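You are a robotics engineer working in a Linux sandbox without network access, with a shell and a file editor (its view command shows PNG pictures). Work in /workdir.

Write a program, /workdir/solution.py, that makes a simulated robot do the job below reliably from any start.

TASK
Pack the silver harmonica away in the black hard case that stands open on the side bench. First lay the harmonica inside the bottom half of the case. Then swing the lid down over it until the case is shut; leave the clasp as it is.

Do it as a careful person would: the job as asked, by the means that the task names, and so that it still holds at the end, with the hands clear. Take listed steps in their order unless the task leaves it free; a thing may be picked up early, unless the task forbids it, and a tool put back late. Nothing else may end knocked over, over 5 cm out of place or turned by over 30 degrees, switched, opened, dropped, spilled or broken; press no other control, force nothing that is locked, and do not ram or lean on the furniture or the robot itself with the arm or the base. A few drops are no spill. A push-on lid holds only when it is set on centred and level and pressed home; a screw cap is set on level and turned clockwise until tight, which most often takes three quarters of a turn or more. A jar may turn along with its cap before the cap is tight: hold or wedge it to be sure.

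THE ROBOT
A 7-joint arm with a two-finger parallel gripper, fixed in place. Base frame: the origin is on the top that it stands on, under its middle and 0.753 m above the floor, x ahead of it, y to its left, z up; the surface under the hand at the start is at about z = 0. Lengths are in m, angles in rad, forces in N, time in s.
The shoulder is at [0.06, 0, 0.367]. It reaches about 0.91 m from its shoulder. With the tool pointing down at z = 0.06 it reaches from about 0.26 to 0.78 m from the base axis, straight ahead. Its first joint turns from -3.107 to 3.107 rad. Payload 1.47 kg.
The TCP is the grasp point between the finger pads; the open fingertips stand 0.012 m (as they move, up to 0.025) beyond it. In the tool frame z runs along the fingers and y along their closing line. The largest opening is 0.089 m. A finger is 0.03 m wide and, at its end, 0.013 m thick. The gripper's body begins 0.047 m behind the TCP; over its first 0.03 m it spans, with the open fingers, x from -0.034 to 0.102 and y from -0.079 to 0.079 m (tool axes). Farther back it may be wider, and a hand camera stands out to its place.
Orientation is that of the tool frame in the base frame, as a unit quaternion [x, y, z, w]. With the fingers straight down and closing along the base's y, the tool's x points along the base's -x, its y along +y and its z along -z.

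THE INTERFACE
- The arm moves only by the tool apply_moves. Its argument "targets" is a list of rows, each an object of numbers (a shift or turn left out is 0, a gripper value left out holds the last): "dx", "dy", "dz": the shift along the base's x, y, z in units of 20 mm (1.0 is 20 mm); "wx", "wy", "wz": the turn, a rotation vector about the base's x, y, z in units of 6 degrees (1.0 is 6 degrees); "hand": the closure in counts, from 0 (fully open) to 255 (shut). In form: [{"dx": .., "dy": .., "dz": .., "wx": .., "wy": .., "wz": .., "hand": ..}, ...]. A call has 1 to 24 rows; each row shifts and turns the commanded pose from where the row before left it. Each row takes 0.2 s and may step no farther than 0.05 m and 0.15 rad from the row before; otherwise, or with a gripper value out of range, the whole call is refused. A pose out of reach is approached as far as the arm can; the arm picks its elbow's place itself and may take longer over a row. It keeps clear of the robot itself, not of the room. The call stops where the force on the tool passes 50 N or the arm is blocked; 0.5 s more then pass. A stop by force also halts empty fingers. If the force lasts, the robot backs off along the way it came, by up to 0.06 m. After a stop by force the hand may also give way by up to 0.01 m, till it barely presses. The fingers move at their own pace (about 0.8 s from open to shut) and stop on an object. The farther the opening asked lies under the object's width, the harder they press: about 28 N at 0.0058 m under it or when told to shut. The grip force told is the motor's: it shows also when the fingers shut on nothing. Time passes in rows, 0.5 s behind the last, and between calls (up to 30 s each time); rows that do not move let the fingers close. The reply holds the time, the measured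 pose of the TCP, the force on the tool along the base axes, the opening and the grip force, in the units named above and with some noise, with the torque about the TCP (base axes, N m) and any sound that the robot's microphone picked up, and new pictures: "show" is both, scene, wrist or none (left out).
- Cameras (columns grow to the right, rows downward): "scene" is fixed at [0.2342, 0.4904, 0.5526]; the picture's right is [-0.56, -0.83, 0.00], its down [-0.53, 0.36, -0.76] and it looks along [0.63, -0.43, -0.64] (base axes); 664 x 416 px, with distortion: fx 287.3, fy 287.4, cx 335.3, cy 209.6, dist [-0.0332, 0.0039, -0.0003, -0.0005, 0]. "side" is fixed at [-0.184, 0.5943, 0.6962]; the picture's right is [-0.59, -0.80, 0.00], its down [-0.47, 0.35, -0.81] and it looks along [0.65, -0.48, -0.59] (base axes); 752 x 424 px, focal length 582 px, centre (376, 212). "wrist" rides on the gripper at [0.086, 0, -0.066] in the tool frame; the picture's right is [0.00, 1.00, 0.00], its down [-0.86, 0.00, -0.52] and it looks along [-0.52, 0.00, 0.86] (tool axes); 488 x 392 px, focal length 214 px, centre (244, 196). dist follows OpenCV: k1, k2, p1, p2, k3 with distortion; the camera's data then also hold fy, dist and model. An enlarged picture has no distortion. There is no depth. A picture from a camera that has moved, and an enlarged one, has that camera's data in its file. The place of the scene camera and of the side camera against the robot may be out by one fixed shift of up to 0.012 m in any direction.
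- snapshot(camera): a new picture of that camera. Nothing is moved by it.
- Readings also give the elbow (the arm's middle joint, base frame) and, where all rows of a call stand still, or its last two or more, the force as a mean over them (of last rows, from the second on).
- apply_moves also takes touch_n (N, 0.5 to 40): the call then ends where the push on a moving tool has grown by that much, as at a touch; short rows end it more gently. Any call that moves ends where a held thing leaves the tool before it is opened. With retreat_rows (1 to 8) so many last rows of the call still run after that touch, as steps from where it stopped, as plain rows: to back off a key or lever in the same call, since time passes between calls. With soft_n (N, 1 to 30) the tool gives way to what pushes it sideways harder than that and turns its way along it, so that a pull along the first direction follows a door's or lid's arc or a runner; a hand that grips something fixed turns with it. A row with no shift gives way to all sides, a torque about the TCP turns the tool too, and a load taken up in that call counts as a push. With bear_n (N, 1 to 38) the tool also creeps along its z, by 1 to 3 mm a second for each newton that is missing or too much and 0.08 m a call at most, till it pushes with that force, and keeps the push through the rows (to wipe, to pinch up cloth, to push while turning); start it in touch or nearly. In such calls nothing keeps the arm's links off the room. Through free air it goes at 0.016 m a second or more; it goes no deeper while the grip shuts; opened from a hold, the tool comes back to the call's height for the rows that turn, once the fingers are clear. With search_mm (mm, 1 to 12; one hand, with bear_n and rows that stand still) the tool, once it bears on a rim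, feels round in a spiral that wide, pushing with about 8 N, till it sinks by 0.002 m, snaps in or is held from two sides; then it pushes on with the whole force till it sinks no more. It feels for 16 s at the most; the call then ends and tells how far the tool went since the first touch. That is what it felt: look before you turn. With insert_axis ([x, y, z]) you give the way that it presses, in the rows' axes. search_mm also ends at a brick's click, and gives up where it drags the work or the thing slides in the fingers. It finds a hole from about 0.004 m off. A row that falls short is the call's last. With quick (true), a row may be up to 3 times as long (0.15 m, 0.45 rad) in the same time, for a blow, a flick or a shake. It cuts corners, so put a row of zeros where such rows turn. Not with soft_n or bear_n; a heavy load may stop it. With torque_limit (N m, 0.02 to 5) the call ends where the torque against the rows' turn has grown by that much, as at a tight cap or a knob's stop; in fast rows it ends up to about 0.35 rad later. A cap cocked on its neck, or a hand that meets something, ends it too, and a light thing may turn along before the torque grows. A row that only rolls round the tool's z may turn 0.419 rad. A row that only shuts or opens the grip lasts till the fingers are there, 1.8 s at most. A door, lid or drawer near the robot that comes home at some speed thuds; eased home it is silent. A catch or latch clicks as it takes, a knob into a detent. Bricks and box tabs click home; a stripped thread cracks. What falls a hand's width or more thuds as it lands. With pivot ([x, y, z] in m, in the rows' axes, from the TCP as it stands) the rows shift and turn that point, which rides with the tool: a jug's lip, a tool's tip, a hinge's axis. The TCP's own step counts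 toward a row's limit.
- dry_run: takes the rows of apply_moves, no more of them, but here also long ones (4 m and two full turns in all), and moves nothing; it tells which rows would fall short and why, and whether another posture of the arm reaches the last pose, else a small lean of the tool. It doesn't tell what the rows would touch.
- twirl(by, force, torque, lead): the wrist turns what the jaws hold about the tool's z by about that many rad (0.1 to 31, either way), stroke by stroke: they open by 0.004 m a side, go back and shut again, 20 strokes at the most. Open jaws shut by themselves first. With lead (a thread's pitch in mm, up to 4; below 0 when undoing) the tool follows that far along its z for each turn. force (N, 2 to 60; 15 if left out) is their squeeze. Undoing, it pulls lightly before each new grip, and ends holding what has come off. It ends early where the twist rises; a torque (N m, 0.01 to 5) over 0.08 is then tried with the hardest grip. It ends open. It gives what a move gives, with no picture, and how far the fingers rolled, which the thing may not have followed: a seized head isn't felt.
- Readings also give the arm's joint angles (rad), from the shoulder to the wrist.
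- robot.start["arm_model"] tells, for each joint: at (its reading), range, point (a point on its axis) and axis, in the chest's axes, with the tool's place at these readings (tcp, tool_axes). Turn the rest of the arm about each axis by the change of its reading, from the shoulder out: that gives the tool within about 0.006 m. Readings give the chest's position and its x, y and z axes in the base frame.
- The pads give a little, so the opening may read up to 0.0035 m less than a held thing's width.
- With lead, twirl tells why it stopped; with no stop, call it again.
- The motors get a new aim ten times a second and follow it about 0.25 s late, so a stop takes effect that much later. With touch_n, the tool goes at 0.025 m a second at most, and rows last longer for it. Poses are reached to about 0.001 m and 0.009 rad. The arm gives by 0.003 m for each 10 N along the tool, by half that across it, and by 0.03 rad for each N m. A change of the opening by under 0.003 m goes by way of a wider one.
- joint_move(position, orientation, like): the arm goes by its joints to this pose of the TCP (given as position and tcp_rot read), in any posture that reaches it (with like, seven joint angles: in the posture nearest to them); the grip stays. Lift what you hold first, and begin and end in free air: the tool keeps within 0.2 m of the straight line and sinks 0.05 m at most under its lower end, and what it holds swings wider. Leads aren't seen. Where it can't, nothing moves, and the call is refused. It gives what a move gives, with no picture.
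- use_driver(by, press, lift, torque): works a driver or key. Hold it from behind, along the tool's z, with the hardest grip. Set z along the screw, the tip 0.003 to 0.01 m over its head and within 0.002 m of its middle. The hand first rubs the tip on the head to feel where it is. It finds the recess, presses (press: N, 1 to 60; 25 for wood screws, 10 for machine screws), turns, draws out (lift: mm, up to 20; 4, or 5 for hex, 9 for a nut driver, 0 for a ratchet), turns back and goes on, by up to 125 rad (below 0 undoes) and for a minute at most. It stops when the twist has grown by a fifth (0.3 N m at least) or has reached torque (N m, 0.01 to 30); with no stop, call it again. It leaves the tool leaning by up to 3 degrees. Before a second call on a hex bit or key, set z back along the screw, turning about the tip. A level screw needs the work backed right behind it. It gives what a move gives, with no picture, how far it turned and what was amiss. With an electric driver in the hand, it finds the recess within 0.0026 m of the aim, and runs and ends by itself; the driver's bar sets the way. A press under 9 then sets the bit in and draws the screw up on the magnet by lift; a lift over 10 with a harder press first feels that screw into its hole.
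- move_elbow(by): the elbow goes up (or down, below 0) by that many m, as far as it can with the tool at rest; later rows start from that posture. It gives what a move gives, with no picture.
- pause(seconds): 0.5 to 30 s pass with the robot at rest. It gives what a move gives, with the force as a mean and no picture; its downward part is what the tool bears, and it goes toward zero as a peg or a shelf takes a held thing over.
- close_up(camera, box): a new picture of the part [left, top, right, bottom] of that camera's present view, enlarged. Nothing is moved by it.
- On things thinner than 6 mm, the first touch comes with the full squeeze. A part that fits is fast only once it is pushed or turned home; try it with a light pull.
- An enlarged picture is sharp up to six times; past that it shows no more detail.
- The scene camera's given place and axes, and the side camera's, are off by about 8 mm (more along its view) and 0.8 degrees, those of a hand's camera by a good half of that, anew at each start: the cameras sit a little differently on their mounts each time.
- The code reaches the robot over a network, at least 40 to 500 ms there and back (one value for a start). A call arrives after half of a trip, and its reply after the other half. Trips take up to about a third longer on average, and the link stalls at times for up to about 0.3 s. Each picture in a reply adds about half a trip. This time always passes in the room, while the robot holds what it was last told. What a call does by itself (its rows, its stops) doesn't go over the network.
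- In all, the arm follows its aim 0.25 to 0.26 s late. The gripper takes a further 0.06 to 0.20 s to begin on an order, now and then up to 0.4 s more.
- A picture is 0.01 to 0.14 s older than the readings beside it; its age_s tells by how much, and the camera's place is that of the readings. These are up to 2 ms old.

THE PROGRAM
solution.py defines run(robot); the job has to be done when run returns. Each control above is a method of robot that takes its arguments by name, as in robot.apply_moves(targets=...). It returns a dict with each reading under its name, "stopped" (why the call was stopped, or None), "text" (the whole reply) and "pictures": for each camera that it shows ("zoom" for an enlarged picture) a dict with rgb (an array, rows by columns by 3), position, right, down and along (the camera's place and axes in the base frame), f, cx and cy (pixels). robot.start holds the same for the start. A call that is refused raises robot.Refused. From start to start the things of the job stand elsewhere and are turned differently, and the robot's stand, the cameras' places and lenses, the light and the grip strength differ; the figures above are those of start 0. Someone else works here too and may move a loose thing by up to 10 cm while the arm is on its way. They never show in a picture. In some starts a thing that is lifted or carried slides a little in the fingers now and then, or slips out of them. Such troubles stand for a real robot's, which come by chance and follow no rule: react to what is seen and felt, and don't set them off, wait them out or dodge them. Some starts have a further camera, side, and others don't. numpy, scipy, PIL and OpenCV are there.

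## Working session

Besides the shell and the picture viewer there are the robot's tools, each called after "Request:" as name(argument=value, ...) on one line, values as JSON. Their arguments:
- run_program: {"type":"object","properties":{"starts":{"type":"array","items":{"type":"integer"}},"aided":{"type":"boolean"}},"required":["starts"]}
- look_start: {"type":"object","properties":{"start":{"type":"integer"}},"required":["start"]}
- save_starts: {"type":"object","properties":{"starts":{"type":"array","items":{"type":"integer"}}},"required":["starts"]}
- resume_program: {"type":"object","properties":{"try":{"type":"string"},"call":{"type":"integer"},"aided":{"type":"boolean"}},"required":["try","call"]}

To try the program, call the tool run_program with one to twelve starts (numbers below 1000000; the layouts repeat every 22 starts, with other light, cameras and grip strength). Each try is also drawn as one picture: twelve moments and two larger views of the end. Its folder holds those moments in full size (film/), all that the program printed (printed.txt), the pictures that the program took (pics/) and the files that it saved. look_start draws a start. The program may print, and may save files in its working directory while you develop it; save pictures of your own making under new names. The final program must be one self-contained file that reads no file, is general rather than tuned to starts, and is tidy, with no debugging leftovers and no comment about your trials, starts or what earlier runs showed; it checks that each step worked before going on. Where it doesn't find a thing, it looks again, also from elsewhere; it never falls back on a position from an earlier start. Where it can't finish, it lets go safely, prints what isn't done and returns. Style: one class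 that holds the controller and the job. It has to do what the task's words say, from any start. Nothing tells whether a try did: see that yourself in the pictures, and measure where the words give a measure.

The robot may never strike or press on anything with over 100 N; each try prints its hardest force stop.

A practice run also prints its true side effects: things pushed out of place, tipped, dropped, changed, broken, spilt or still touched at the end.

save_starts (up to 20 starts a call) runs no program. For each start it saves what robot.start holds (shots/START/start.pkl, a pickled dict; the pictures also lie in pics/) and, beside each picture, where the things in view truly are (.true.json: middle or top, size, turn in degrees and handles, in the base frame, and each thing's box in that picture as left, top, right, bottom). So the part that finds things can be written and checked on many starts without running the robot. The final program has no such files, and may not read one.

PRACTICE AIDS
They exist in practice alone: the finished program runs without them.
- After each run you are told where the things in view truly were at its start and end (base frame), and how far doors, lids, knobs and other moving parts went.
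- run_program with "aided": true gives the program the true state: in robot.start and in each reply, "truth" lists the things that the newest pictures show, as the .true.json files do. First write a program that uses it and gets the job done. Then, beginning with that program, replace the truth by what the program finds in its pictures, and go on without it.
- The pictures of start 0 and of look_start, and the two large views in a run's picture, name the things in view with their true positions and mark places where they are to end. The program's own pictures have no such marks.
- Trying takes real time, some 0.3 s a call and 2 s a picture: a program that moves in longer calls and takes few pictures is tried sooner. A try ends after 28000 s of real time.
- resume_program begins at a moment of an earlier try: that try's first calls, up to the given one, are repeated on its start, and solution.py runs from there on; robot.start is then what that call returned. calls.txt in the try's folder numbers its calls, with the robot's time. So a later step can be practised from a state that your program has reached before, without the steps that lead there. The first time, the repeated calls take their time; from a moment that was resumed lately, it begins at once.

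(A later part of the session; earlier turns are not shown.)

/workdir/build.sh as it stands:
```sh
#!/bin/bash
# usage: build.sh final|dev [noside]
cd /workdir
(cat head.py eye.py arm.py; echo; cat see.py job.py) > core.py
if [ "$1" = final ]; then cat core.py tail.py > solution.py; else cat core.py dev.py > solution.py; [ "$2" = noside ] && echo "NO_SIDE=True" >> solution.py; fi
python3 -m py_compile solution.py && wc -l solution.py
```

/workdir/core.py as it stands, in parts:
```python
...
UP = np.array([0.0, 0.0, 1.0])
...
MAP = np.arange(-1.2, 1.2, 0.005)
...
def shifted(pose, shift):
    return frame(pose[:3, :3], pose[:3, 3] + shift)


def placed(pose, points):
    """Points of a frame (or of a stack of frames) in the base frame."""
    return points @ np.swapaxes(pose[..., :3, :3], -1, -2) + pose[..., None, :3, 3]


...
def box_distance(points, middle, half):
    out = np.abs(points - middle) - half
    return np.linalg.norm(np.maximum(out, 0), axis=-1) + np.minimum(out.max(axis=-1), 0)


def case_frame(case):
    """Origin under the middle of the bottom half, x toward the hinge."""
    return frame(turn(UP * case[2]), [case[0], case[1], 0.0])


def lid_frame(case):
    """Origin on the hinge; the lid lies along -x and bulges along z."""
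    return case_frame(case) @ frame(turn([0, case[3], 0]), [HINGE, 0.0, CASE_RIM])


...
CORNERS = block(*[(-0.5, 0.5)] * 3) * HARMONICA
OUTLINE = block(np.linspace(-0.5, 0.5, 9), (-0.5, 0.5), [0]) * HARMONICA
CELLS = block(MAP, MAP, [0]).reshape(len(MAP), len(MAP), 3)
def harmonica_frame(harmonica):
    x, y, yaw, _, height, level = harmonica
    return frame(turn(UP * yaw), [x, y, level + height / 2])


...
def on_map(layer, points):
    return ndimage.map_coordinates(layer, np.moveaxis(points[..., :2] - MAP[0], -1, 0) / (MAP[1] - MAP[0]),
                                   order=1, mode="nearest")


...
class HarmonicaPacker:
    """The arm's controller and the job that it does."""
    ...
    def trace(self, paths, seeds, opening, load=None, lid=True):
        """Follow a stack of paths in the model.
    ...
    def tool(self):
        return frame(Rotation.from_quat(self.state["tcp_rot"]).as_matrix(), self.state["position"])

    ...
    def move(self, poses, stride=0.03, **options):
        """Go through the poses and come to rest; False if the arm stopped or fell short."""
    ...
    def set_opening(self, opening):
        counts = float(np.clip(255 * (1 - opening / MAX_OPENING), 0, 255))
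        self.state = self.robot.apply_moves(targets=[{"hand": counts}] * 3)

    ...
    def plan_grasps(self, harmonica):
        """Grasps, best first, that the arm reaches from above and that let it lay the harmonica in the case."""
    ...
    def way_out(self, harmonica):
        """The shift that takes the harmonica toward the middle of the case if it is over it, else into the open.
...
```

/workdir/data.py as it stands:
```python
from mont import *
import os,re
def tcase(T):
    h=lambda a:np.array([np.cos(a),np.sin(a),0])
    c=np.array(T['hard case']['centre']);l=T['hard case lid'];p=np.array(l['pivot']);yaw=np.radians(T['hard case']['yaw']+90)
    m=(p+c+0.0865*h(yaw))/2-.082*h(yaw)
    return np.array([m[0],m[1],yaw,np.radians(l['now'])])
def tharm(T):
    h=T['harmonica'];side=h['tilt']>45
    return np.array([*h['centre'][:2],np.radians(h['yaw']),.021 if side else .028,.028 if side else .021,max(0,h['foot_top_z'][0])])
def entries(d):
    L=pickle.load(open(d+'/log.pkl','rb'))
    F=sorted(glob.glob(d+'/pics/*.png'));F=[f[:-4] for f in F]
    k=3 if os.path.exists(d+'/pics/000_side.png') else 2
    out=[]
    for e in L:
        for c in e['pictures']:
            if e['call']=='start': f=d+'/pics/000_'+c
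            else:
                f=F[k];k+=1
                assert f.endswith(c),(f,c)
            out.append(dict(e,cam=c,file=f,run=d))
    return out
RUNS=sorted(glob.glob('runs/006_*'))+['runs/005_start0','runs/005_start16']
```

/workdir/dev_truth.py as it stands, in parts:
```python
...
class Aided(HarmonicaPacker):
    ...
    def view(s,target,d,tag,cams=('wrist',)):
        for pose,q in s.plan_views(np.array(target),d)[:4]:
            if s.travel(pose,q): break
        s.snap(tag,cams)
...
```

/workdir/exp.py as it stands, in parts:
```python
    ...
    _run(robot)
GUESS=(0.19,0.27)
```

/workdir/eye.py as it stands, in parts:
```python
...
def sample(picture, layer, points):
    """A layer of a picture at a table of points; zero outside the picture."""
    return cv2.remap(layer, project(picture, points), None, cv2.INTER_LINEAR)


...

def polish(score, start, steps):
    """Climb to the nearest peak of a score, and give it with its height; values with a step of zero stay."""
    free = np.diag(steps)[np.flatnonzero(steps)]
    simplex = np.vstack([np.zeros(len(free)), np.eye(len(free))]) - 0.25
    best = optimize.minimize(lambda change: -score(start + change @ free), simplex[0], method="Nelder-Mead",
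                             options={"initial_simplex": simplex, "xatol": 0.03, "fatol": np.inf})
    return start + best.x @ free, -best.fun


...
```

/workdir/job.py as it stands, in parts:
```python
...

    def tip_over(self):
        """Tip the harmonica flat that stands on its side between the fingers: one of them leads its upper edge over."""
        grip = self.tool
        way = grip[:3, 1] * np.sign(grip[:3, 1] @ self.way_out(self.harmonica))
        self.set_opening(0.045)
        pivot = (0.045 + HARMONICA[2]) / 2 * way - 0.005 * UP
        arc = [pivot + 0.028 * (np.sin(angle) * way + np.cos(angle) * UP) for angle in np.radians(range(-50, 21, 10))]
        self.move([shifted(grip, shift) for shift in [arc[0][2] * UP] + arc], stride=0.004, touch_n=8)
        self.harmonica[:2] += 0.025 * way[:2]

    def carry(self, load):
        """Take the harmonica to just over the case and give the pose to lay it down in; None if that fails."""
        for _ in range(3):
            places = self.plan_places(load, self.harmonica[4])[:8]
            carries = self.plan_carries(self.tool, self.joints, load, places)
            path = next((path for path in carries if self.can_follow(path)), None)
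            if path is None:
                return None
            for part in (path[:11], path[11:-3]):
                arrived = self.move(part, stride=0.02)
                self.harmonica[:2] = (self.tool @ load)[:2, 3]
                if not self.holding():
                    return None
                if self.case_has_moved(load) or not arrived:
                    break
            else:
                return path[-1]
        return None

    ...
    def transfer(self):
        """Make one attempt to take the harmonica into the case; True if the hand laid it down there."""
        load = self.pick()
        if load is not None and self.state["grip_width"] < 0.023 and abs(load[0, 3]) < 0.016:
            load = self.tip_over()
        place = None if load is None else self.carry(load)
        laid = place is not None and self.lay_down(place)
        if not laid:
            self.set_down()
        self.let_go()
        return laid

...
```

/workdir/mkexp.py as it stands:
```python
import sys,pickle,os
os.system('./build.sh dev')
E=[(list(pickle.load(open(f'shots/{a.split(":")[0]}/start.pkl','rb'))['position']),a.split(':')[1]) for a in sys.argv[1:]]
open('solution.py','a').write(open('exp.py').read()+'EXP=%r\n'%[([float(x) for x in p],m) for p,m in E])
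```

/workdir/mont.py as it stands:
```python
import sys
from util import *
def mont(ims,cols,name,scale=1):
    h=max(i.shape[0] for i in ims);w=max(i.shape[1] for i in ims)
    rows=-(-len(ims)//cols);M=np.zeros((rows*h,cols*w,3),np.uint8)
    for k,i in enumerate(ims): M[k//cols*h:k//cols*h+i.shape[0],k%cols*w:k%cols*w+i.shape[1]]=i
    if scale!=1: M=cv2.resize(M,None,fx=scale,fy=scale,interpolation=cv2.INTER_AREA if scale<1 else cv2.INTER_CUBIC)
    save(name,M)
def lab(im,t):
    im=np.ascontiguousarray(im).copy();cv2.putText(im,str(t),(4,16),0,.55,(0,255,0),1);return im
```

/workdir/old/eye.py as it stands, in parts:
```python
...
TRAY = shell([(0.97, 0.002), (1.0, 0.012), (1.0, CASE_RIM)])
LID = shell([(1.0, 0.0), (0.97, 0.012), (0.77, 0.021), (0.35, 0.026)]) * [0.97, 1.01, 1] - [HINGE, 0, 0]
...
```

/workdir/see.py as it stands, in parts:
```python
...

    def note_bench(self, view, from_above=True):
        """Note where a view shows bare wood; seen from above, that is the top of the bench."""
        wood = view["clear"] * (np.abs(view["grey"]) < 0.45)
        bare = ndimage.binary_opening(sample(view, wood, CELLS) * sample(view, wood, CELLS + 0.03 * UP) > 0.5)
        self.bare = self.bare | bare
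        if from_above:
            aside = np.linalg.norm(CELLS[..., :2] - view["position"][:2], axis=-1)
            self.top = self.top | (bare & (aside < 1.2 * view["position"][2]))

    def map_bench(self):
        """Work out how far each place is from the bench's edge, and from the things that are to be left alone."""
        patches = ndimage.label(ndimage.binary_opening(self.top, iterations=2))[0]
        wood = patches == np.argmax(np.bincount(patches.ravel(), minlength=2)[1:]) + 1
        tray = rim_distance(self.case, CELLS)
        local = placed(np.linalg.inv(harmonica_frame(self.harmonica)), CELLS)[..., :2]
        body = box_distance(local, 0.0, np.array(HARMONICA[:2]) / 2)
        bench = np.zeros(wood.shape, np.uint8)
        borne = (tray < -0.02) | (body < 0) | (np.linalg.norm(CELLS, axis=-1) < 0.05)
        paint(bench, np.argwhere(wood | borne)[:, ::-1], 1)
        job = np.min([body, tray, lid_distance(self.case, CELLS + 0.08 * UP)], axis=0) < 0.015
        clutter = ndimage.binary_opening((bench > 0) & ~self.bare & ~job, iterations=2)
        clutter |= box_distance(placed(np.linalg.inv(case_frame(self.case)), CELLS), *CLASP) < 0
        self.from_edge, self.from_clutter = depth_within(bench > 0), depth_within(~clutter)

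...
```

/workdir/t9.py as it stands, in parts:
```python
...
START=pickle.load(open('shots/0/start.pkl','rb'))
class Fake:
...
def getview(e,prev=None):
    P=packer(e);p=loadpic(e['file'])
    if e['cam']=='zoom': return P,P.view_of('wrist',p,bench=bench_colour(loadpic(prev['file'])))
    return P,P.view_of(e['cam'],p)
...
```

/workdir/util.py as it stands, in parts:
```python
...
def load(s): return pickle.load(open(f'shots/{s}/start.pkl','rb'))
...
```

View /workdir/runs/016_start4/film.png

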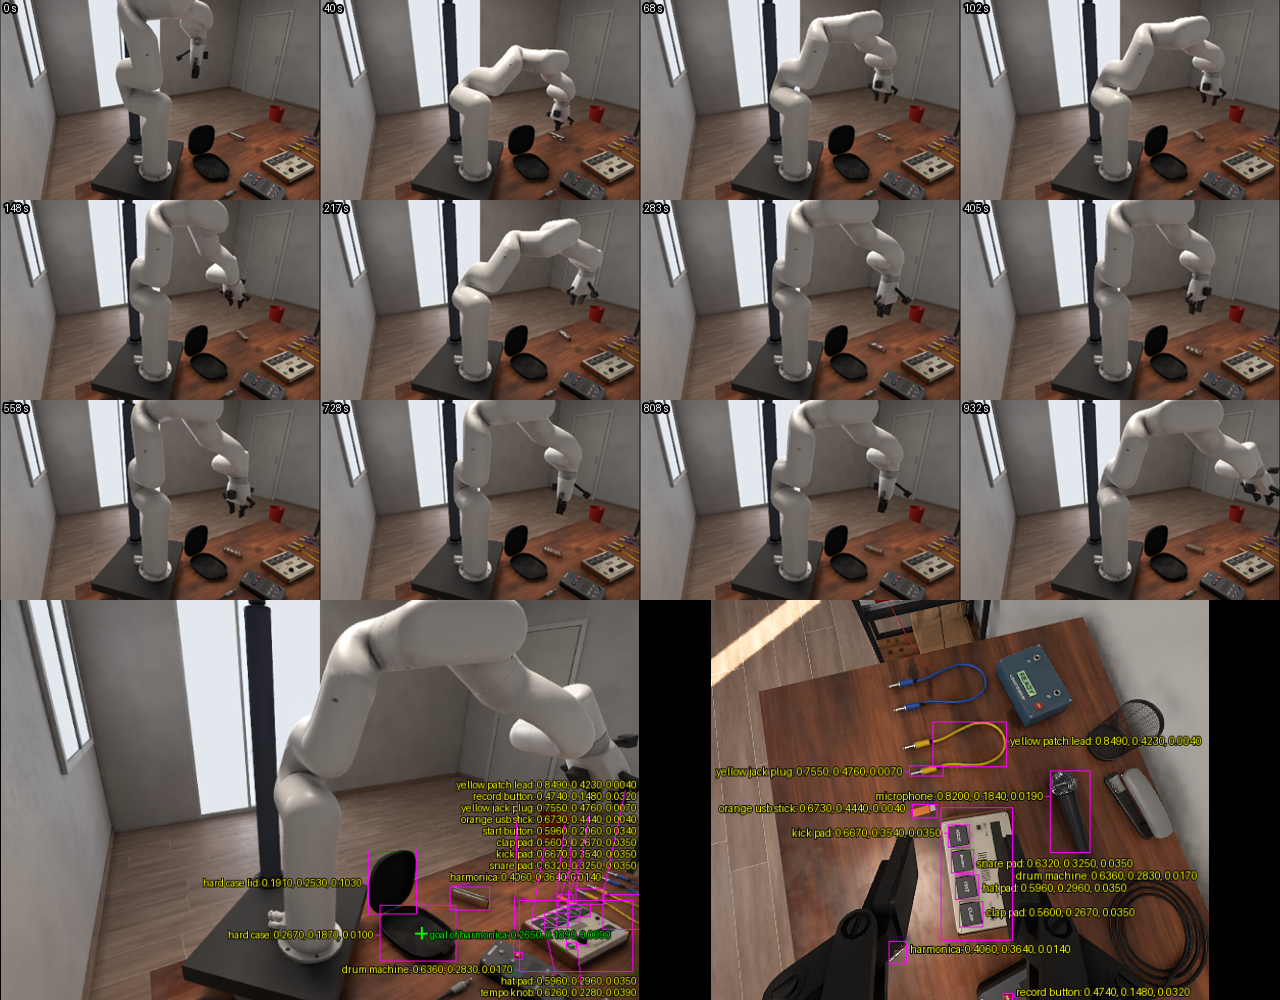

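```bash
cd /workdir && cat maps.py; cat t9.py; ls runs/016_start4/pics | head -30
```

```text
import sys,re
from data import *
exec(open('core.py').read())
ims=[]
for d in sys.argv[1:]:
    L=[e for e in pickle.load(open(d+'/log.pkl','rb')) if e['tag']=='map'][-1]
    n=len(MAP);bare=np.unpackbits(L['bare'])[:n*n].reshape(n,n)
    im=np.zeros((n,n,3),np.uint8);im[L['edge']>0]=(90,90,90);im[bare>0]=(140,80,50);im[L['clutter']<0]=(220,220,0)
    im=cv2.resize(im,None,fx=2,fy=2,interpolation=0);px=lambda p:np.round((np.array(p)[...,1::-1]-MAP[0])/.0025).astype(np.int32)
    T=open(d+'/trace.txt').read()
    for m in re.finditer(r'>> inspect True C (\[.*?\]) H (\[.*?\])',T):
        c,h=np.array(eval(m[1])),np.array(eval(m[2]))
        cv2.polylines(im,[cv2.convexHull(px(placed(harmonica_frame(h),CORNERS)))],True,(255,255,255),1)
    cv2.polylines(im,[cv2.convexHull(px(placed(case_frame(c),TRAY))),cv2.convexHull(px(placed(lid_frame(c),LID)))],True,(0,255,0),1)
    for e in pickle.load(open(d+'/log.pkl','rb')):
        if e['tag']=='path': cv2.polylines(im,[px(e['track'])],False,(0,255,255) if e['track'][5,2]<.09 else (255,0,255),1)
    u=px((c[:2]+0)*1.0+.15*c[:2]/np.linalg.norm(c[:2]));im=np.pad(im,((240,240),(240,240),(0,0)))[u[1]:u[1]+480,u[0]:u[0]+480]
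    ims.append(lab(im[::-1,::-1],d[5:]))
mont(ims,4,'m1')
from data import *
import types
G={}
exec(open('core.py').read(),G)
globals().update({k:v for k,v in G.items() if not k.startswith('__')})
START=pickle.load(open('shots/0/start.pkl','rb'))
class Fake:
    def __init__(s,start): s.start=start
def packer(e):
    P=HarmonicaPacker(Fake(START))
    P.state=dict(e['state']);P.case=e['case'];P.harmonica=e['harm']
    if e['shifts']: P.shifts=e['shifts']
    return P
def getview(e,prev=None):
    P=packer(e);p=loadpic(e['file'])
    if e['cam']=='zoom': return P,P.view_of('wrist',p,bench=bench_colour(loadpic(prev['file'])))
    return P,P.view_of(e['cam'],p)
def draw_case(v,c,im,col=(0,255,0),s=1):
    for half in (project(v,placed(case_frame(c),TRAY)),project(v,placed(lid_frame(c),LID))):
        cv2.polylines(im,[np.round((cv2.convexHull(half)+.5)*s).astype(np.int32)],True,col,1)
def draw_h(v,h,im,col=(255,0,255),s=1):
    q=project(v,placed(harmonica_frame(h),block((-.5,.5),(-.5,.5),[.4])*[.102,h[3],h[4]]))
    cv2.polylines(im,[np.round((cv2.convexHull(q)+.5)*s).astype(np.int32)],True,col,1)
000_scene.json
000_scene.png
000_side.json
000_side.png
000_wrist.json
000_wrist.png
005_wrist.json
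005_wrist.png
008_wrist.json
008_wrist.png
009_side.json
009_side.png
010_scene.json
010_scene.png
014_wrist.json
014_wrist.png
018_wrist.json
018_wrist.png
019_zoom.json
019_zoom.png
037_wrist.json
037_wrist.png
038_zoom.json
038_zoom.png
048_wrist.json
048_wrist.png
050_wrist.json
050_wrist.png
070_wrist.json
070_wrist.png
```

```bash
cd /workdir && cat > t17.py <<'E'
exec(open('t9.py').read())
import sys
d=sys.argv[1]
E=entries(d)[:int(sys.argv[2])]
ims=[]
for e in E:
    if e['cam']=='zoom' or e['tag']=='start': continue
    P,v=getview(e)
    wood=v['clear']*(np.abs(v['grey'])<0.45)
    im=v['rgb'].copy();m=im.copy();m[wood<.5]=(m[wood<.5]*.4+[0,100,150]).astype(np.uint8)
    ims+= [cv2.resize(im,(488,392)),cv2.resize(m,(488,392))]
mont(ims,4,'m1')
E
cat data.py | head -40; python3 t17.py runs/016_start4 9
```

```text
from mont import *
import os,re
def tcase(T):
    h=lambda a:np.array([np.cos(a),np.sin(a),0])
    c=np.array(T['hard case']['centre']);l=T['hard case lid'];p=np.array(l['pivot']);yaw=np.radians(T['hard case']['yaw']+90)
    m=(p+c+0.0865*h(yaw))/2-.082*h(yaw)
    return np.array([m[0],m[1],yaw,np.radians(l['now'])])
def tharm(T):
    h=T['harmonica'];side=h['tilt']>45
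    return np.array([*h['centre'][:2],np.radians(h['yaw']),.021 if side else .028,.028 if side else .021,max(0,h['foot_top_z'][0])])
def entries(d):
    L=pickle.load(open(d+'/log.pkl','rb'))
    F=sorted(glob.glob(d+'/pics/*.png'));F=[f[:-4] for f in F]
    k=3 if os.path.exists(d+'/pics/000_side.png') else 2
    out=[]
    for e in L:
        for c in e['pictures']:
            if e['call']=='start': f=d+'/pics/000_'+c
            else:
                f=F[k];k+=1
                assert f.endswith(c),(f,c)
            out.append(dict(e,cam=c,file=f,run=d))
    return out
RUNS=sorted(glob.glob('runs/006_*'))+['runs/005_start0','runs/005_start16']
```

View /workdir/pics/m1.png

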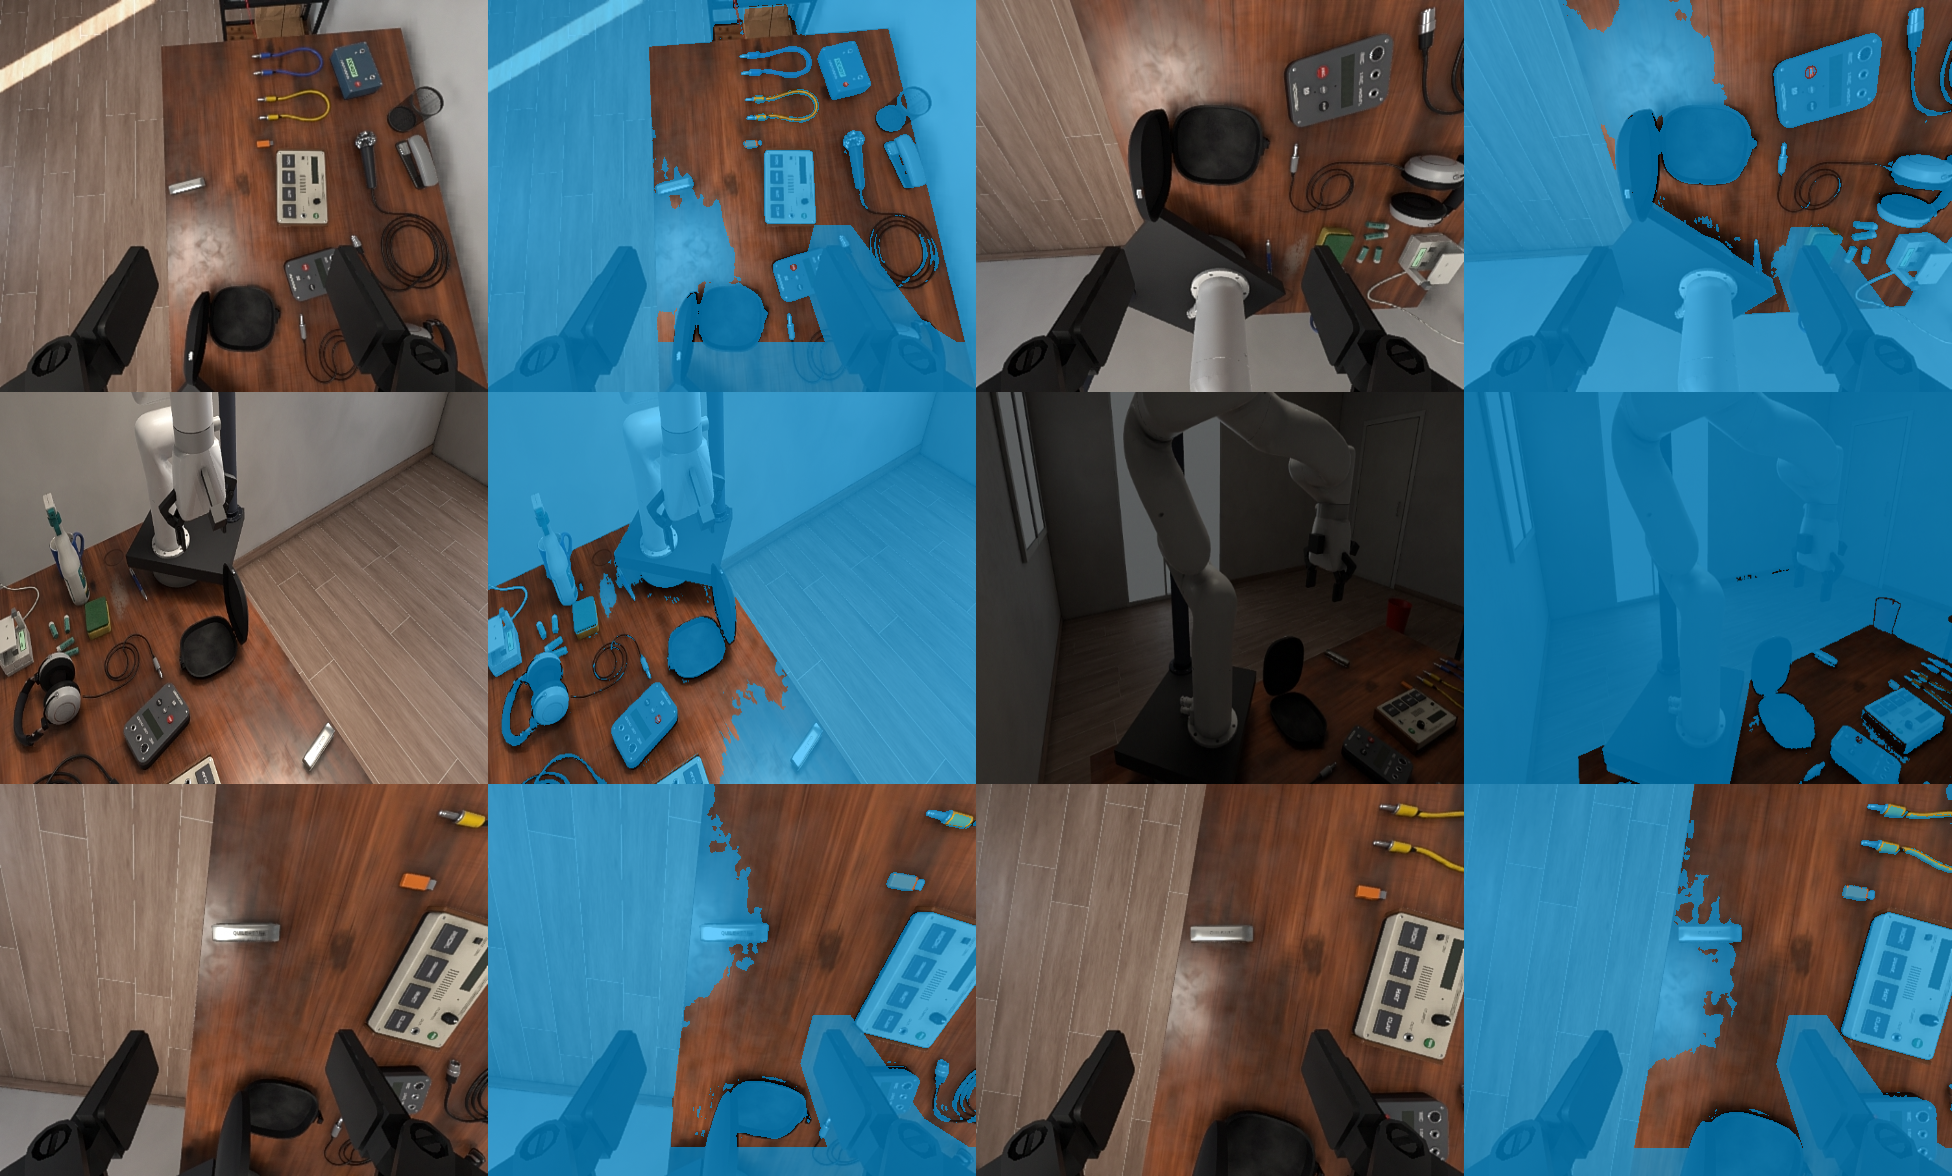

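```bash
cd /workdir && cat > t17.py <<'E'
exec(open('t9.py').read())
import sys
ims=[]
def sheen(v):
    wood=(v['clear']>0)&(np.abs(v['grey'])<0.45)
    slope=np.hypot(*np.gradient(v['light']))+np.hypot(*np.gradient(v['grey']))
    sm=(v['clear']>0)&(ndimage.maximum_filter(slope,3)<0.1)&(v['light']>0)&(v['grey']>0)&(v['grey']<1.1)
    return wood,ndimage.binary_propagation(wood&sm,mask=sm)|wood
for d in sys.argv[1:]:
  E=[e for e in entries(d) if e['cam']=='wrist' and e['tag'] in('find_case','inspect')][:3]
  for e in (E[0],E[2]):
    P,v=getview(e)
    wood,w2=sheen(v)
    m=v['rgb'].copy();m[~w2]=(m[~w2]*.5+[0,60,120]).astype(np.uint8);m[w2&~wood]=(m[w2&~wood]*.6+[0,100,0]).astype(np.uint8)
    ims+= [cv2.resize(m,(488,392))]
mont(ims,4,'m1')
E
ls runs | grep -v "^00[0-5]" | tr '\n' ' '; python3 t17.py runs/016_start4 runs/016_start1 runs/016_start7 runs/016_start13 runs/010_start9 runs/010_start5 runs/010_start19 runs/010_start20
```

```text
006_start1 006_start10 006_start12 006_start14 006_start15 006_start17 006_start2 006_start3 006_start5 006_start6 006_start7 006_start8 007_start100 007_start101 007_start102 008_start103 008_start104 008_start105 008_start106 008_start107 008_start108 008_start109 008_start110 008_start111 008_start112 009_start11 009_start13 009_start3 009_start4 009_start5 009_start6 009_start7 009_start9 010_start10 010_start18 010_start19 010_start20 010_start3 010_start4 010_start5 010_start9 011_start10 011_start4 012_start10 012_start11 012_start3 013_start10 014_start10 015_start10 016_start1 016_start13 016_start4 016_start7 
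```

View /workdir/pics/m1.png

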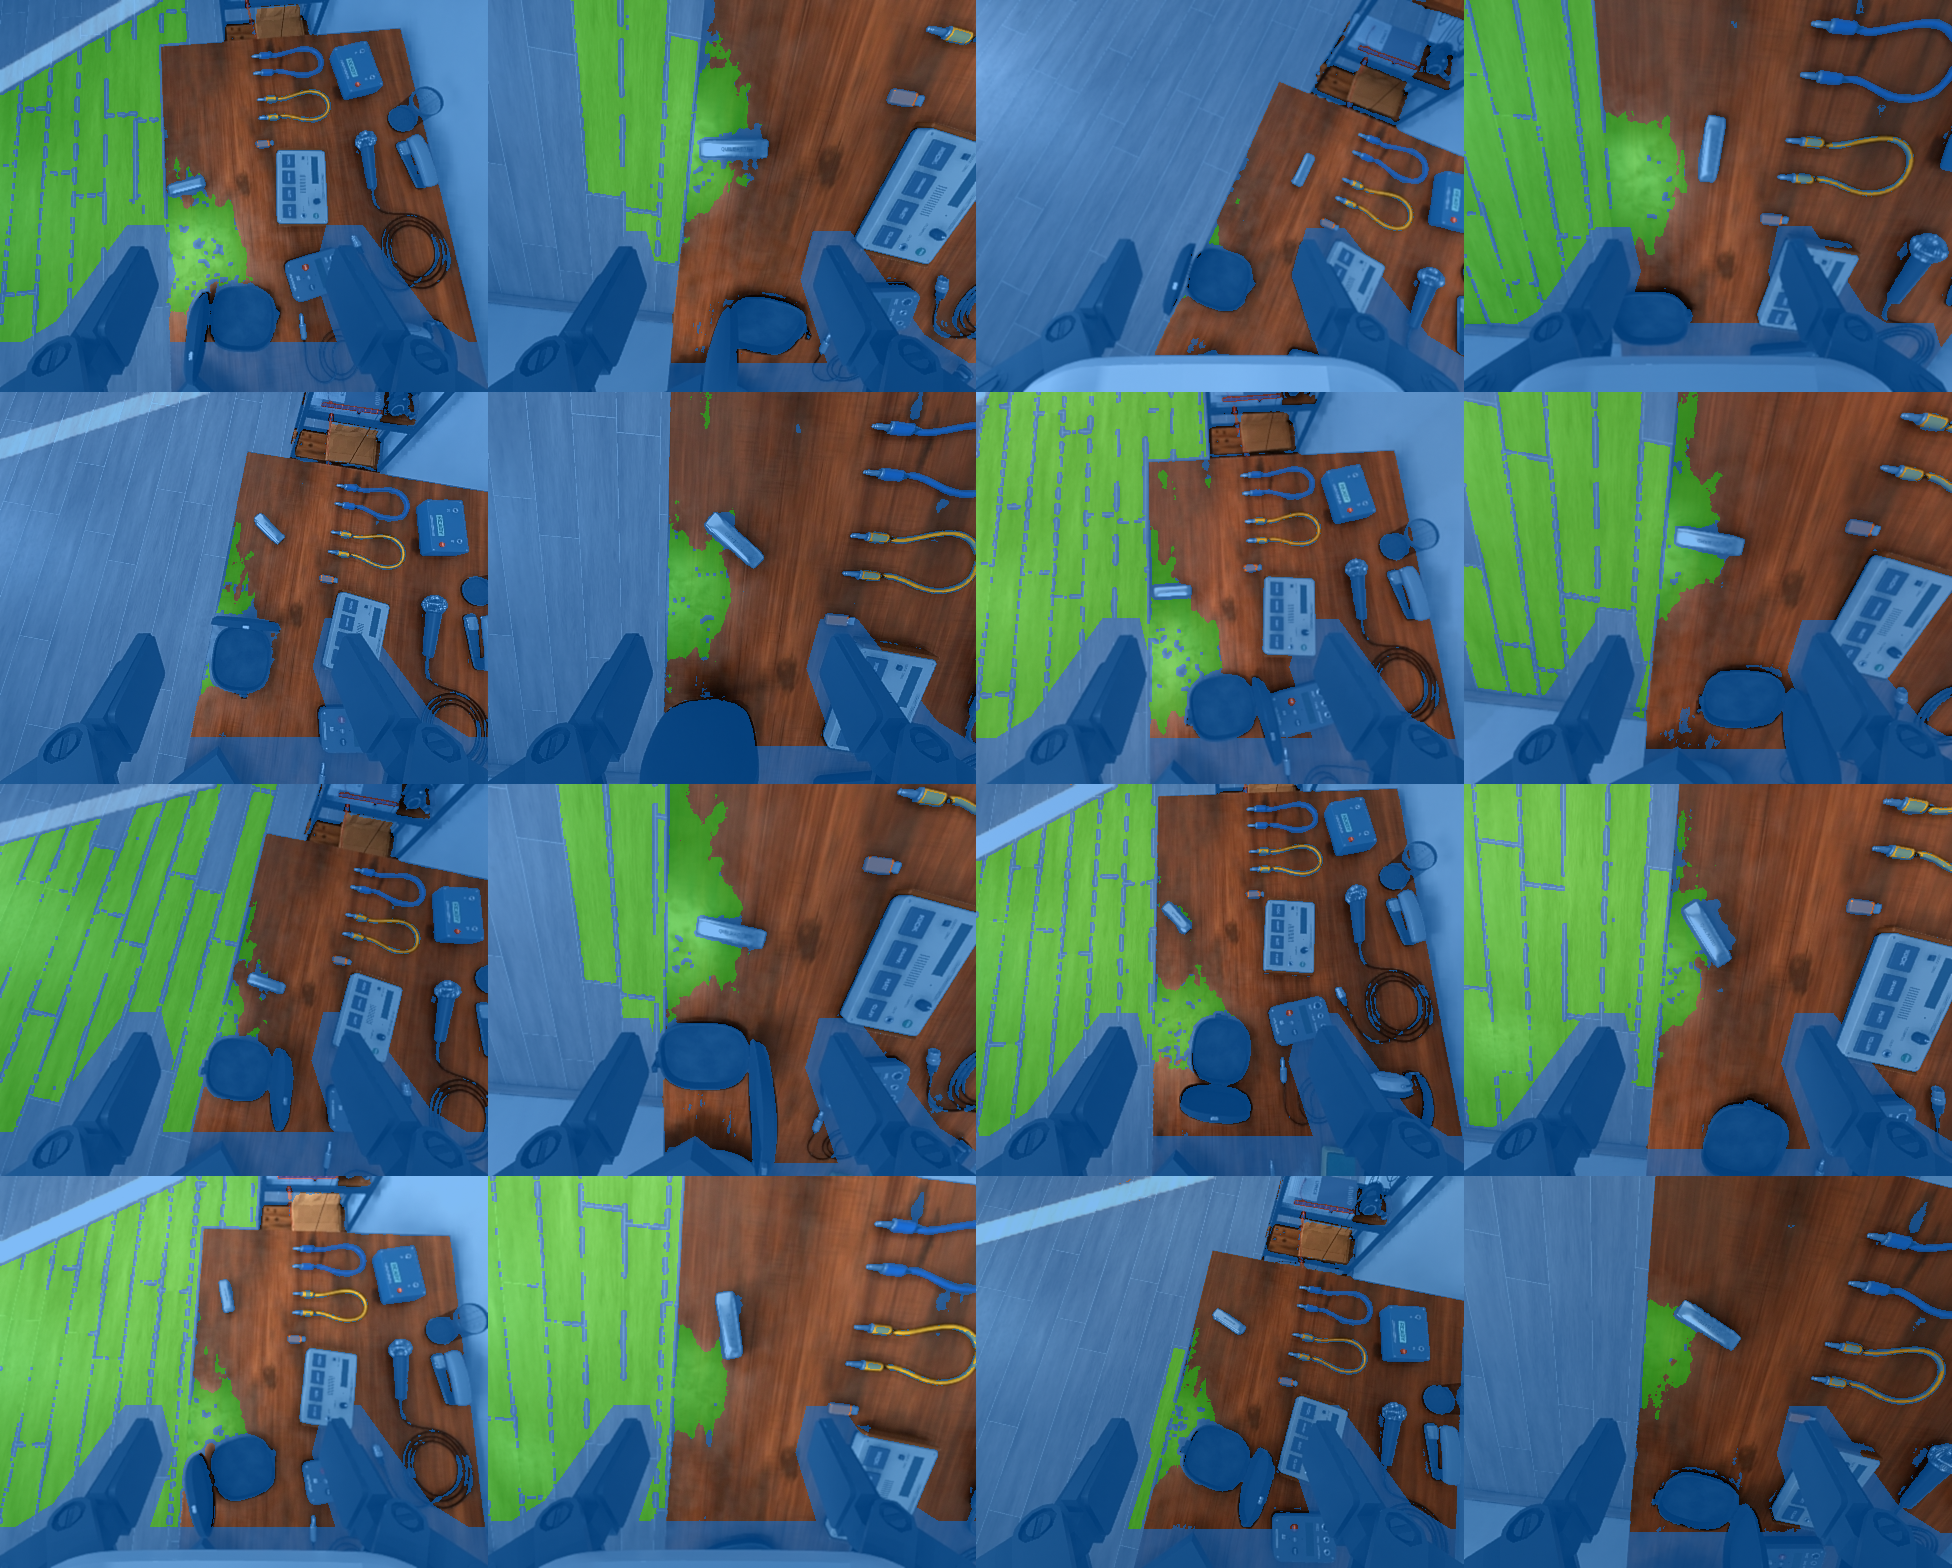

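```bash
cd /workdir && python3 - <<'E'
s=open('see.py').read()
a=s.index('    def note_bench(');b=s.index('    def map_bench(')
s=s[:a]+'''    def note_bench(self, view, from_above=True):
        """Note where a view shows bare wood or glare on it; seen from above, the wood is the top of the bench."""
        wood = (view["clear"] > 0) & (np.abs(view["grey"]) < 0.45)
        self.bare = self.bare | cells_showing(view, wood | glare(view, wood))
        if from_above:
            aside = np.linalg.norm(CELLS[..., :2] - view["position"][:2], axis=-1)
            self.top = self.top | (cells_showing(view, wood) & (aside < 1.2 * view["position"][2]))

'''+s[b:]
s=s.replace('''        clutter |= box_distance(placed(np.linalg.inv(case_frame''','''        clutter = ndimage.binary_propagation(clutter & (body > 0.04), mask=clutter)
        clutter |= box_distance(placed(np.linalg.inv(case_frame''')
open('see.py','w').write(s)
s=open('eye.py').read()
s=s.replace('''def polish(''','''def glare(view, wood):
    """The bright, pale parts of a view that join the wood with no edge between."""
    slope = ndimage.maximum_filter(sum(np.hypot(*np.gradient(view[name])) for name in ("light", "grey")), 3)
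    smooth = (view["clear"] > 0) & (slope < 0.1) & (view["light"] > 0) & (np.abs(view["grey"] - 0.55) < 0.55)
    return ndimage.binary_closing(ndimage.binary_propagation(wood & smooth, mask=smooth), iterations=3)


def cells_showing(view, region):
    """The cells of the map that lie, with the air just over them, within a region of a view."""
    region = region.astype(np.float32)
    return ndimage.binary_opening(sample(view, region, CELLS) * sample(view, region, CELLS + 0.03 * UP) > 0.5)


def polish(''')
open('eye.py','w').write(s)
E
./build.sh dev; cat > t18.py <<'E'
exec(open('t9.py').read())
import sys,time
ims=[]
for d in sys.argv[1:]:
    E=entries(d);T=open(d+'/trace.txt').read()
    m=re.search(r'>> inspect True C (\[.*?\]) H (\[.*?\])',T);c,h=np.array(eval(m[1])),np.array(eval(m[2]))
    Q=HarmonicaPacker(Fake(START));Q.case=c;Q.harmonica=h
    sh=[e for e in E if e['tag']=='inspect'][0]['shifts']
    for e in E:
        if e['tag'] in('watch_harmonica','pick','drag') or e['harm'] is not None: break
        if e['cam']=='zoom' or e['call']=='start': continue
        e['shifts']=sh
        Q.note_bench(getview(e)[1],e['cam']=='wrist')
    Q.map_bench()
    g=next(Q.plan_grasps(h),[None])[0]
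    print(d[5:],None if g is None else np.round(g,2).tolist(),'clutter gap %.3f'%on_map(Q.from_clutter,placed(harmonica_frame(h),OUTLINE)).min())
    n=len(MAP);im=np.zeros((n,n,3),np.uint8);im[Q.from_edge>0]=(90,90,90);im[(Q.bare>0)&(Q.from_edge>0)]=(140,80,50);im[Q.from_clutter<0]=(220,220,0)
    im=cv2.resize(im,None,fx=2,fy=2,interpolation=0);px=lambda p:np.round((np.array(p)[...,1::-1]-MAP[0])/.0025).astype(np.int32)
    cv2.polylines(im,[cv2.convexHull(px(placed(harmonica_frame(h),CORNERS)))],True,(255,255,255),1)
    cv2.polylines(im,[cv2.convexHull(px(placed(case_frame(c),TRAY))),cv2.convexHull(px(placed(lid_frame(c),LID)))],True,(0,255,0),1)
    u=px((c[:2]+h[:2])/2);im=np.pad(im,((170,170),(170,170),(0,0)))[u[1]:u[1]+340,u[0]:u[0]+340]
    ims.append(lab(im[::-1,::-1],d[5:]))
mont(ims,5,'m1')
E
python3 t18.py runs/016_* runs/010_start{9,5,19,20,3,18} runs/008_*
```

```text
1200 solution.py
016_start1 [0.0, 0.09, 0.0, 0.0] clutter gap 0.118
016_start13 [0.0, 0.0, 0.0, 0.0] clutter gap 0.194
016_start4 [3.14, 0.0, 0.0, 0.0] clutter gap 0.174
016_start7 [0.0, 0.52, 0.0, 0.0] clutter gap 0.149
010_start9 [0.0, 0.0, 0.0, 0.0] clutter gap 0.152
010_start5 [0.0, 0.44, 0.0, 0.0] clutter gap 0.188
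010_start19 [0.0, 0.61, 0.0, 0.0] clutter gap 0.189
010_start20 [3.14, -0.35, 0.0, 0.0] clutter gap 0.165
010_start3 [3.14, 0.0, 0.03, 0.0] clutter gap 0.126
010_start18 [3.14, -0.35, 0.0, 0.0] clutter gap 0.128
008_start103 [0.0, 0.35, -0.03, 0.0] clutter gap 0.095
008_start104 [3.14, -0.26, 0.0, 0.0] clutter gap 0.078
008_start105 [3.14, 0.61, -0.01, 0.0] clutter gap 0.185
008_start106 [3.14, -0.35, 0.0, 0.0] clutter gap 0.129
008_start107 [0.0, 0.61, 0.0, 0.0] clutter gap 0.177
008_start108 [3.14, -0.35, 0.0, 0.0] clutter gap 0.231
008_start109 [3.14, -0.09, 0.0, 0.0] clutter gap 0.142
008_start110 [0.0, 0.0, 0.0, 0.0] clutter gap 0.069
008_start111 [0.0, 0.09, 0.0, 0.0] clutter gap 0.111
008_start112 [0.0, 0.0, 0.01, 0.0] clutter gap 0.032
```

View /workdir/pics/m1.png

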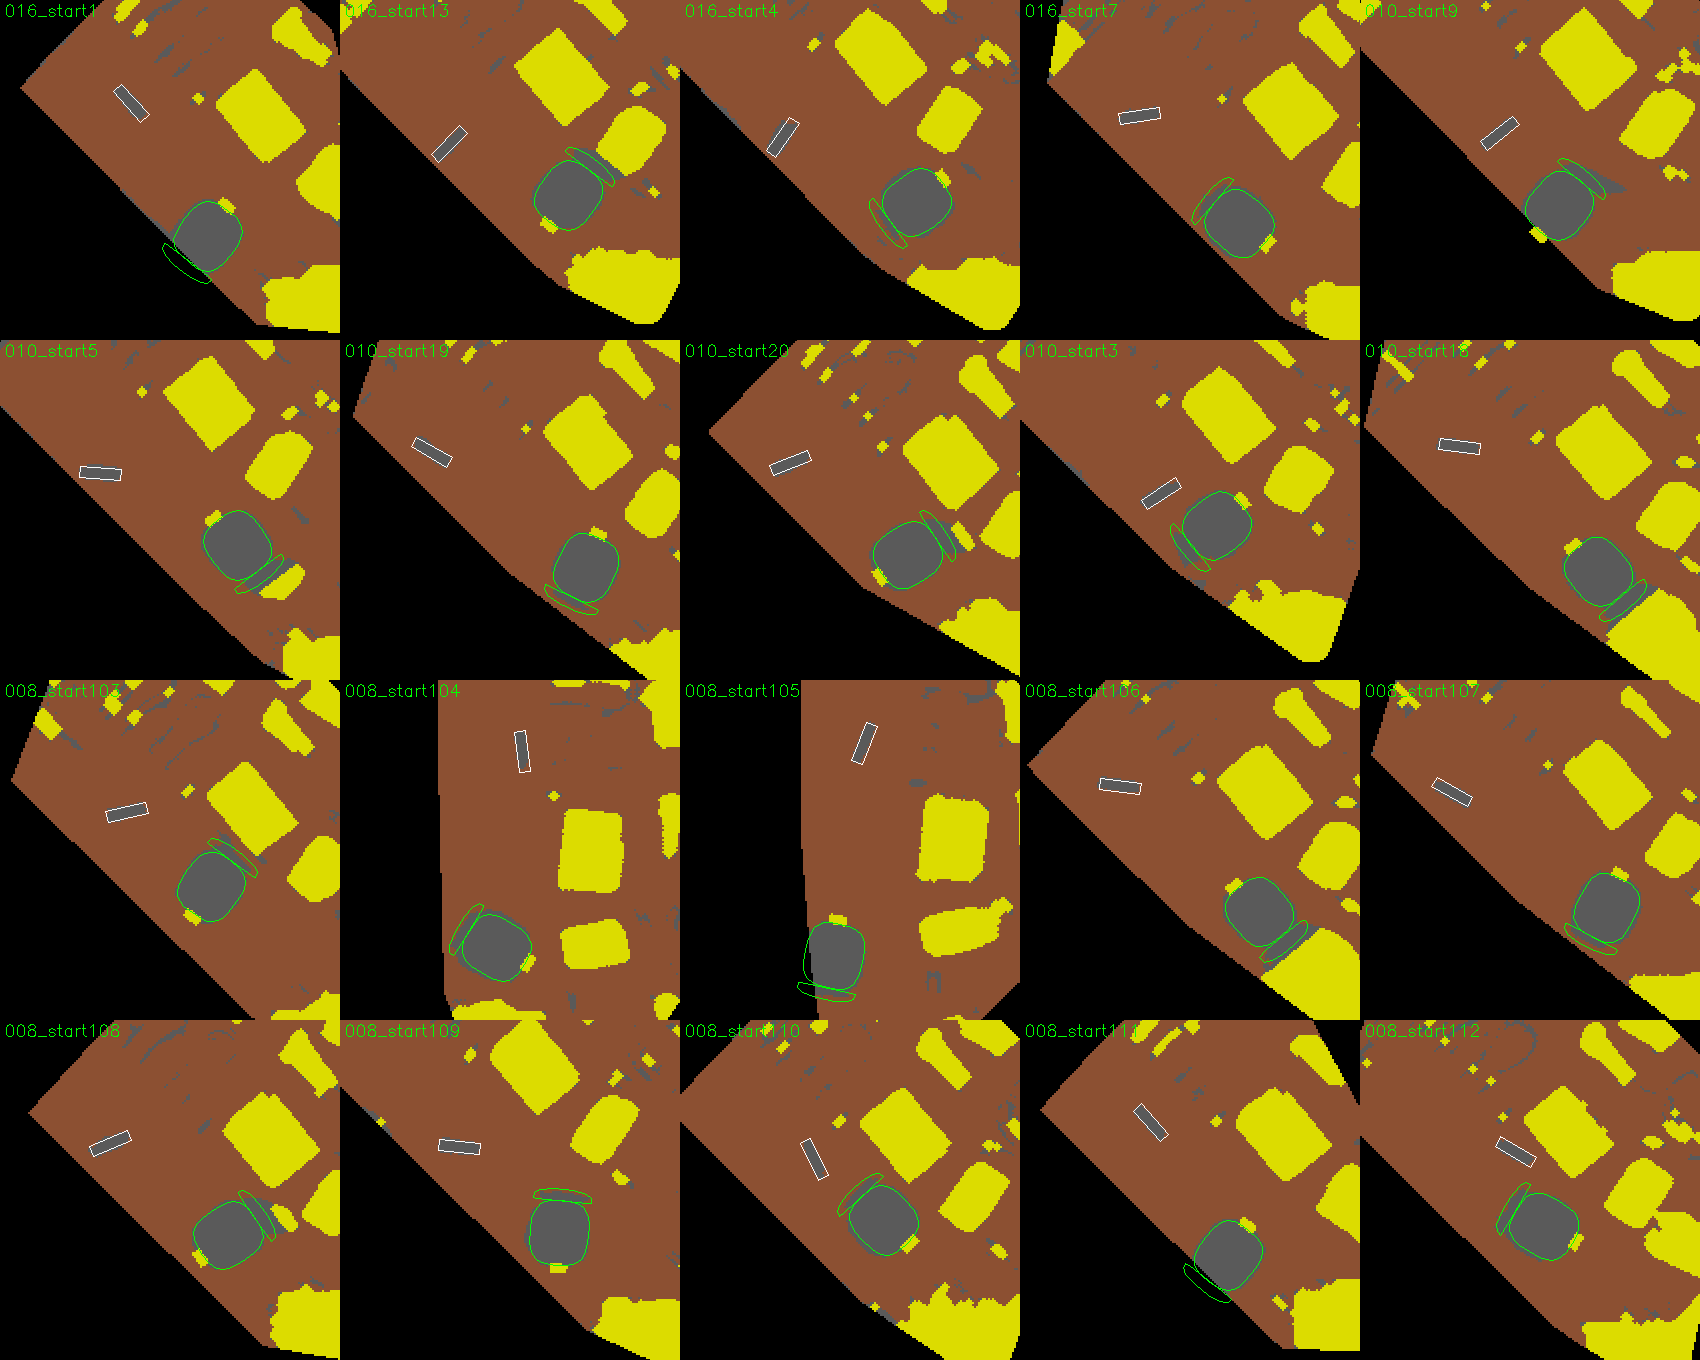

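```bash
cd /workdir && python3 - <<'E'
s=open('job.py').read()
a=s.index('    def tip_over(');b=s.index('    def carry(')
s=s[:a]+'''    def tip_over(self):
        """Tip the harmonica flat that stands on its side in the grip: a fingertip bears on its edge and draws it over."""
        way = self.tool[:3, 1] * np.sign(self.tool[:3, 1] @ self.way_out(self.harmonica))
        self.set_opening(0.045)
        above = shifted(self.tool, 0.032 * UP)
        edge = shifted(above, -0.016 * way)
        if self.move([above, edge], stride=0.01) and not self.move([shifted(edge, -0.018 * UP)], 0.002, touch_n=3):
            pivot = shifted(self.tool, 0.004 * way - 0.029 * UP)
            arc = 0.028 * np.array([np.sin(angle) * way + np.cos(angle) * UP for angle in np.radians(range(-8, 55, 6))])
            self.move([shifted(pivot, shift) for shift in arc])
        self.harmonica[:2] += 0.02 * way[:2]

'''+s[b:]
s=s.replace(''' and abs(load[0, 3]) < 0.016:''',''' and self.tippings < 3:
            self.tippings += 1''')
open('job.py','w').write(s)
s=open('exp.py').read()
s=s.replace("GUESS=(0.19,0.27)","GUESS=(0.42,0.385)")
open('exp.py','w').write(s)
E
python3 mkexp.py; grep -n "TRUE H \[0.42, 0.385" -B4 runs/016_start4/trace.txt | head -8 | cut -c1-150
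```

```text
1203 solution.py
226-136 start apply t262 [0.4363, 0.3213, 0.1396] F [-0.4, 0.8, 0.4] w 0.0447 [0.4, 0.7, 0.1, 1.7, 0.4, 1.3, -2.5]
227-137 inspect apply t264 [0.4374, 0.3214, 0.2711] F [0.4, -0.3, -0.3] w 0.0447 [0.4, 0.5, 0.1, 1.6, 0.4, 1.6, -2.4]
228-138 inspect joint t268 [0.3767, 0.3214, 0.2602] F [-0.4, -0.1, -0.2] w 0.0447 [0.7, -0.1, 0.1, 2.4, 0.0, 0.7, -0.0]
229-139 inspect apply t269 [0.3778, 0.3217, 0.2599] F [0.4, 0.7, -0.5] w 0.0447 [0.7, -0.1, 0.1, 2.4, 0.0, 0.7, 0.0]
230:   TRUE H [0.42, 0.385, 0.014] -31.0 90 C [0.267, 0.187, 0.01] 49.0
--
232->> sight_harmonica () C [0.2723, 0.189, 2.2031, 1.5684] H [0.3918, 0.3362, 2.0485, 0.021, 0.028, 0.0]
233-141 inspect apply t273 [0.377, 0.3214, 0.2698] F [-0.2, -0.1, 0.5] w 0.0447 [0.7, -0.1, 0.1, 2.4, 0.0, 0.7, 0.0]
```

Request:
resume_program(try="016_start4", call=139, aided=true)

```text
start 4: the program ran to its end; ended at 471 s after 112 calls; force stops 0; side effects: none; picture: runs/017_start4/film.png
truly, at the start (base frame, m): harmonica middle [0.437, 0.526, 0.011], turned -35.0 degrees; hard case middle [0.278, 0.188, 0.01], turned 37.0 degrees; hard case lid middle [0.217, 0.268, 0.103], turned to 90.0 degrees (shut 0.0, open 110.0)
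truly, at the end (base frame, m): harmonica middle [0.261, 0.186, 0.017], turned 169.0 degrees; hard case middle [0.267, 0.187, 0.01], turned 50.0 degrees; hard case lid middle [0.264, 0.188, 0.034], turned to -0.0 degrees (shut 0.0, open 110.0); hard case clasp middle [0.343, 0.143, 0.023], slid to 0.016 (shut 0.0, open 0.016); recorder power switch middle [0.442, 0.147, 0.033], slid to 0.0 (shut 0.0, open 0.011); play button middle [0.446, 0.106, 0.032], slid to -0.0 (shut 0.0, open 0.002); recorder phantom power button middle [0.46, 0.127, 0.032], slid to -0.0 (shut 0.0, open 0.002); record button middle [0.474, 0.148, 0.032], slid to -0.0 (shut 0.0, open 0.002); headphone plug middle [0.348, 0.051, 0.006], turned 45.0 degrees; field recorder middle [0.481, 0.113, 0.015], turned -124.0 degrees; clap pad middle [0.56, 0.267, 0.035], slid to -0.0 (shut 0.0, open 0.002); start button middle [0.596, 0.206, 0.034], slid to -0.0 (shut 0.0, open 0.002); headphone lead middle [0.36, -0.049, 0.004]; hat pad middle [0.596, 0.296, 0.035], slid to -0.0 (shut 0.0, open 0.002)
truly, parts that move: hard case lid turns from 0 (shut) to 110 (open) degrees: 90 at the start, -0 to 90 on the way, -0 at the end; hard case clasp slides from 0 (shut) to 16 (open) mm: 16 at the start, 16 to 16 on the way, 16 at the end; recorder power switch slides from 0 (shut) to 11 (open) mm: 0 at the start, 0 to 0 on the way, 0 at the end; recorder phantom power button slides from 0 (shut) to 2 (open) mm: -0 at the start, -0 to -0 on the way, -0 at the end; play button slides from 0 (shut) to 2 (open) mm: -0 at the start, -0 to -0 on the way, -0 at the end; record button slides from 0 (shut) to 2 (open) mm: -0 at the start, -0 to -0 on the way, -0 at the end; clap pad slides from 0 (shut) to 2 (open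) mm: -0 at the start, -0 to -0 on the way, -0 at the end; start button slides from 0 (shut) to 2 (open) mm: -0 at the start, -0 to -0 on the way, -0 at the end
The harmonica is in the case, and the lid is shut.
```

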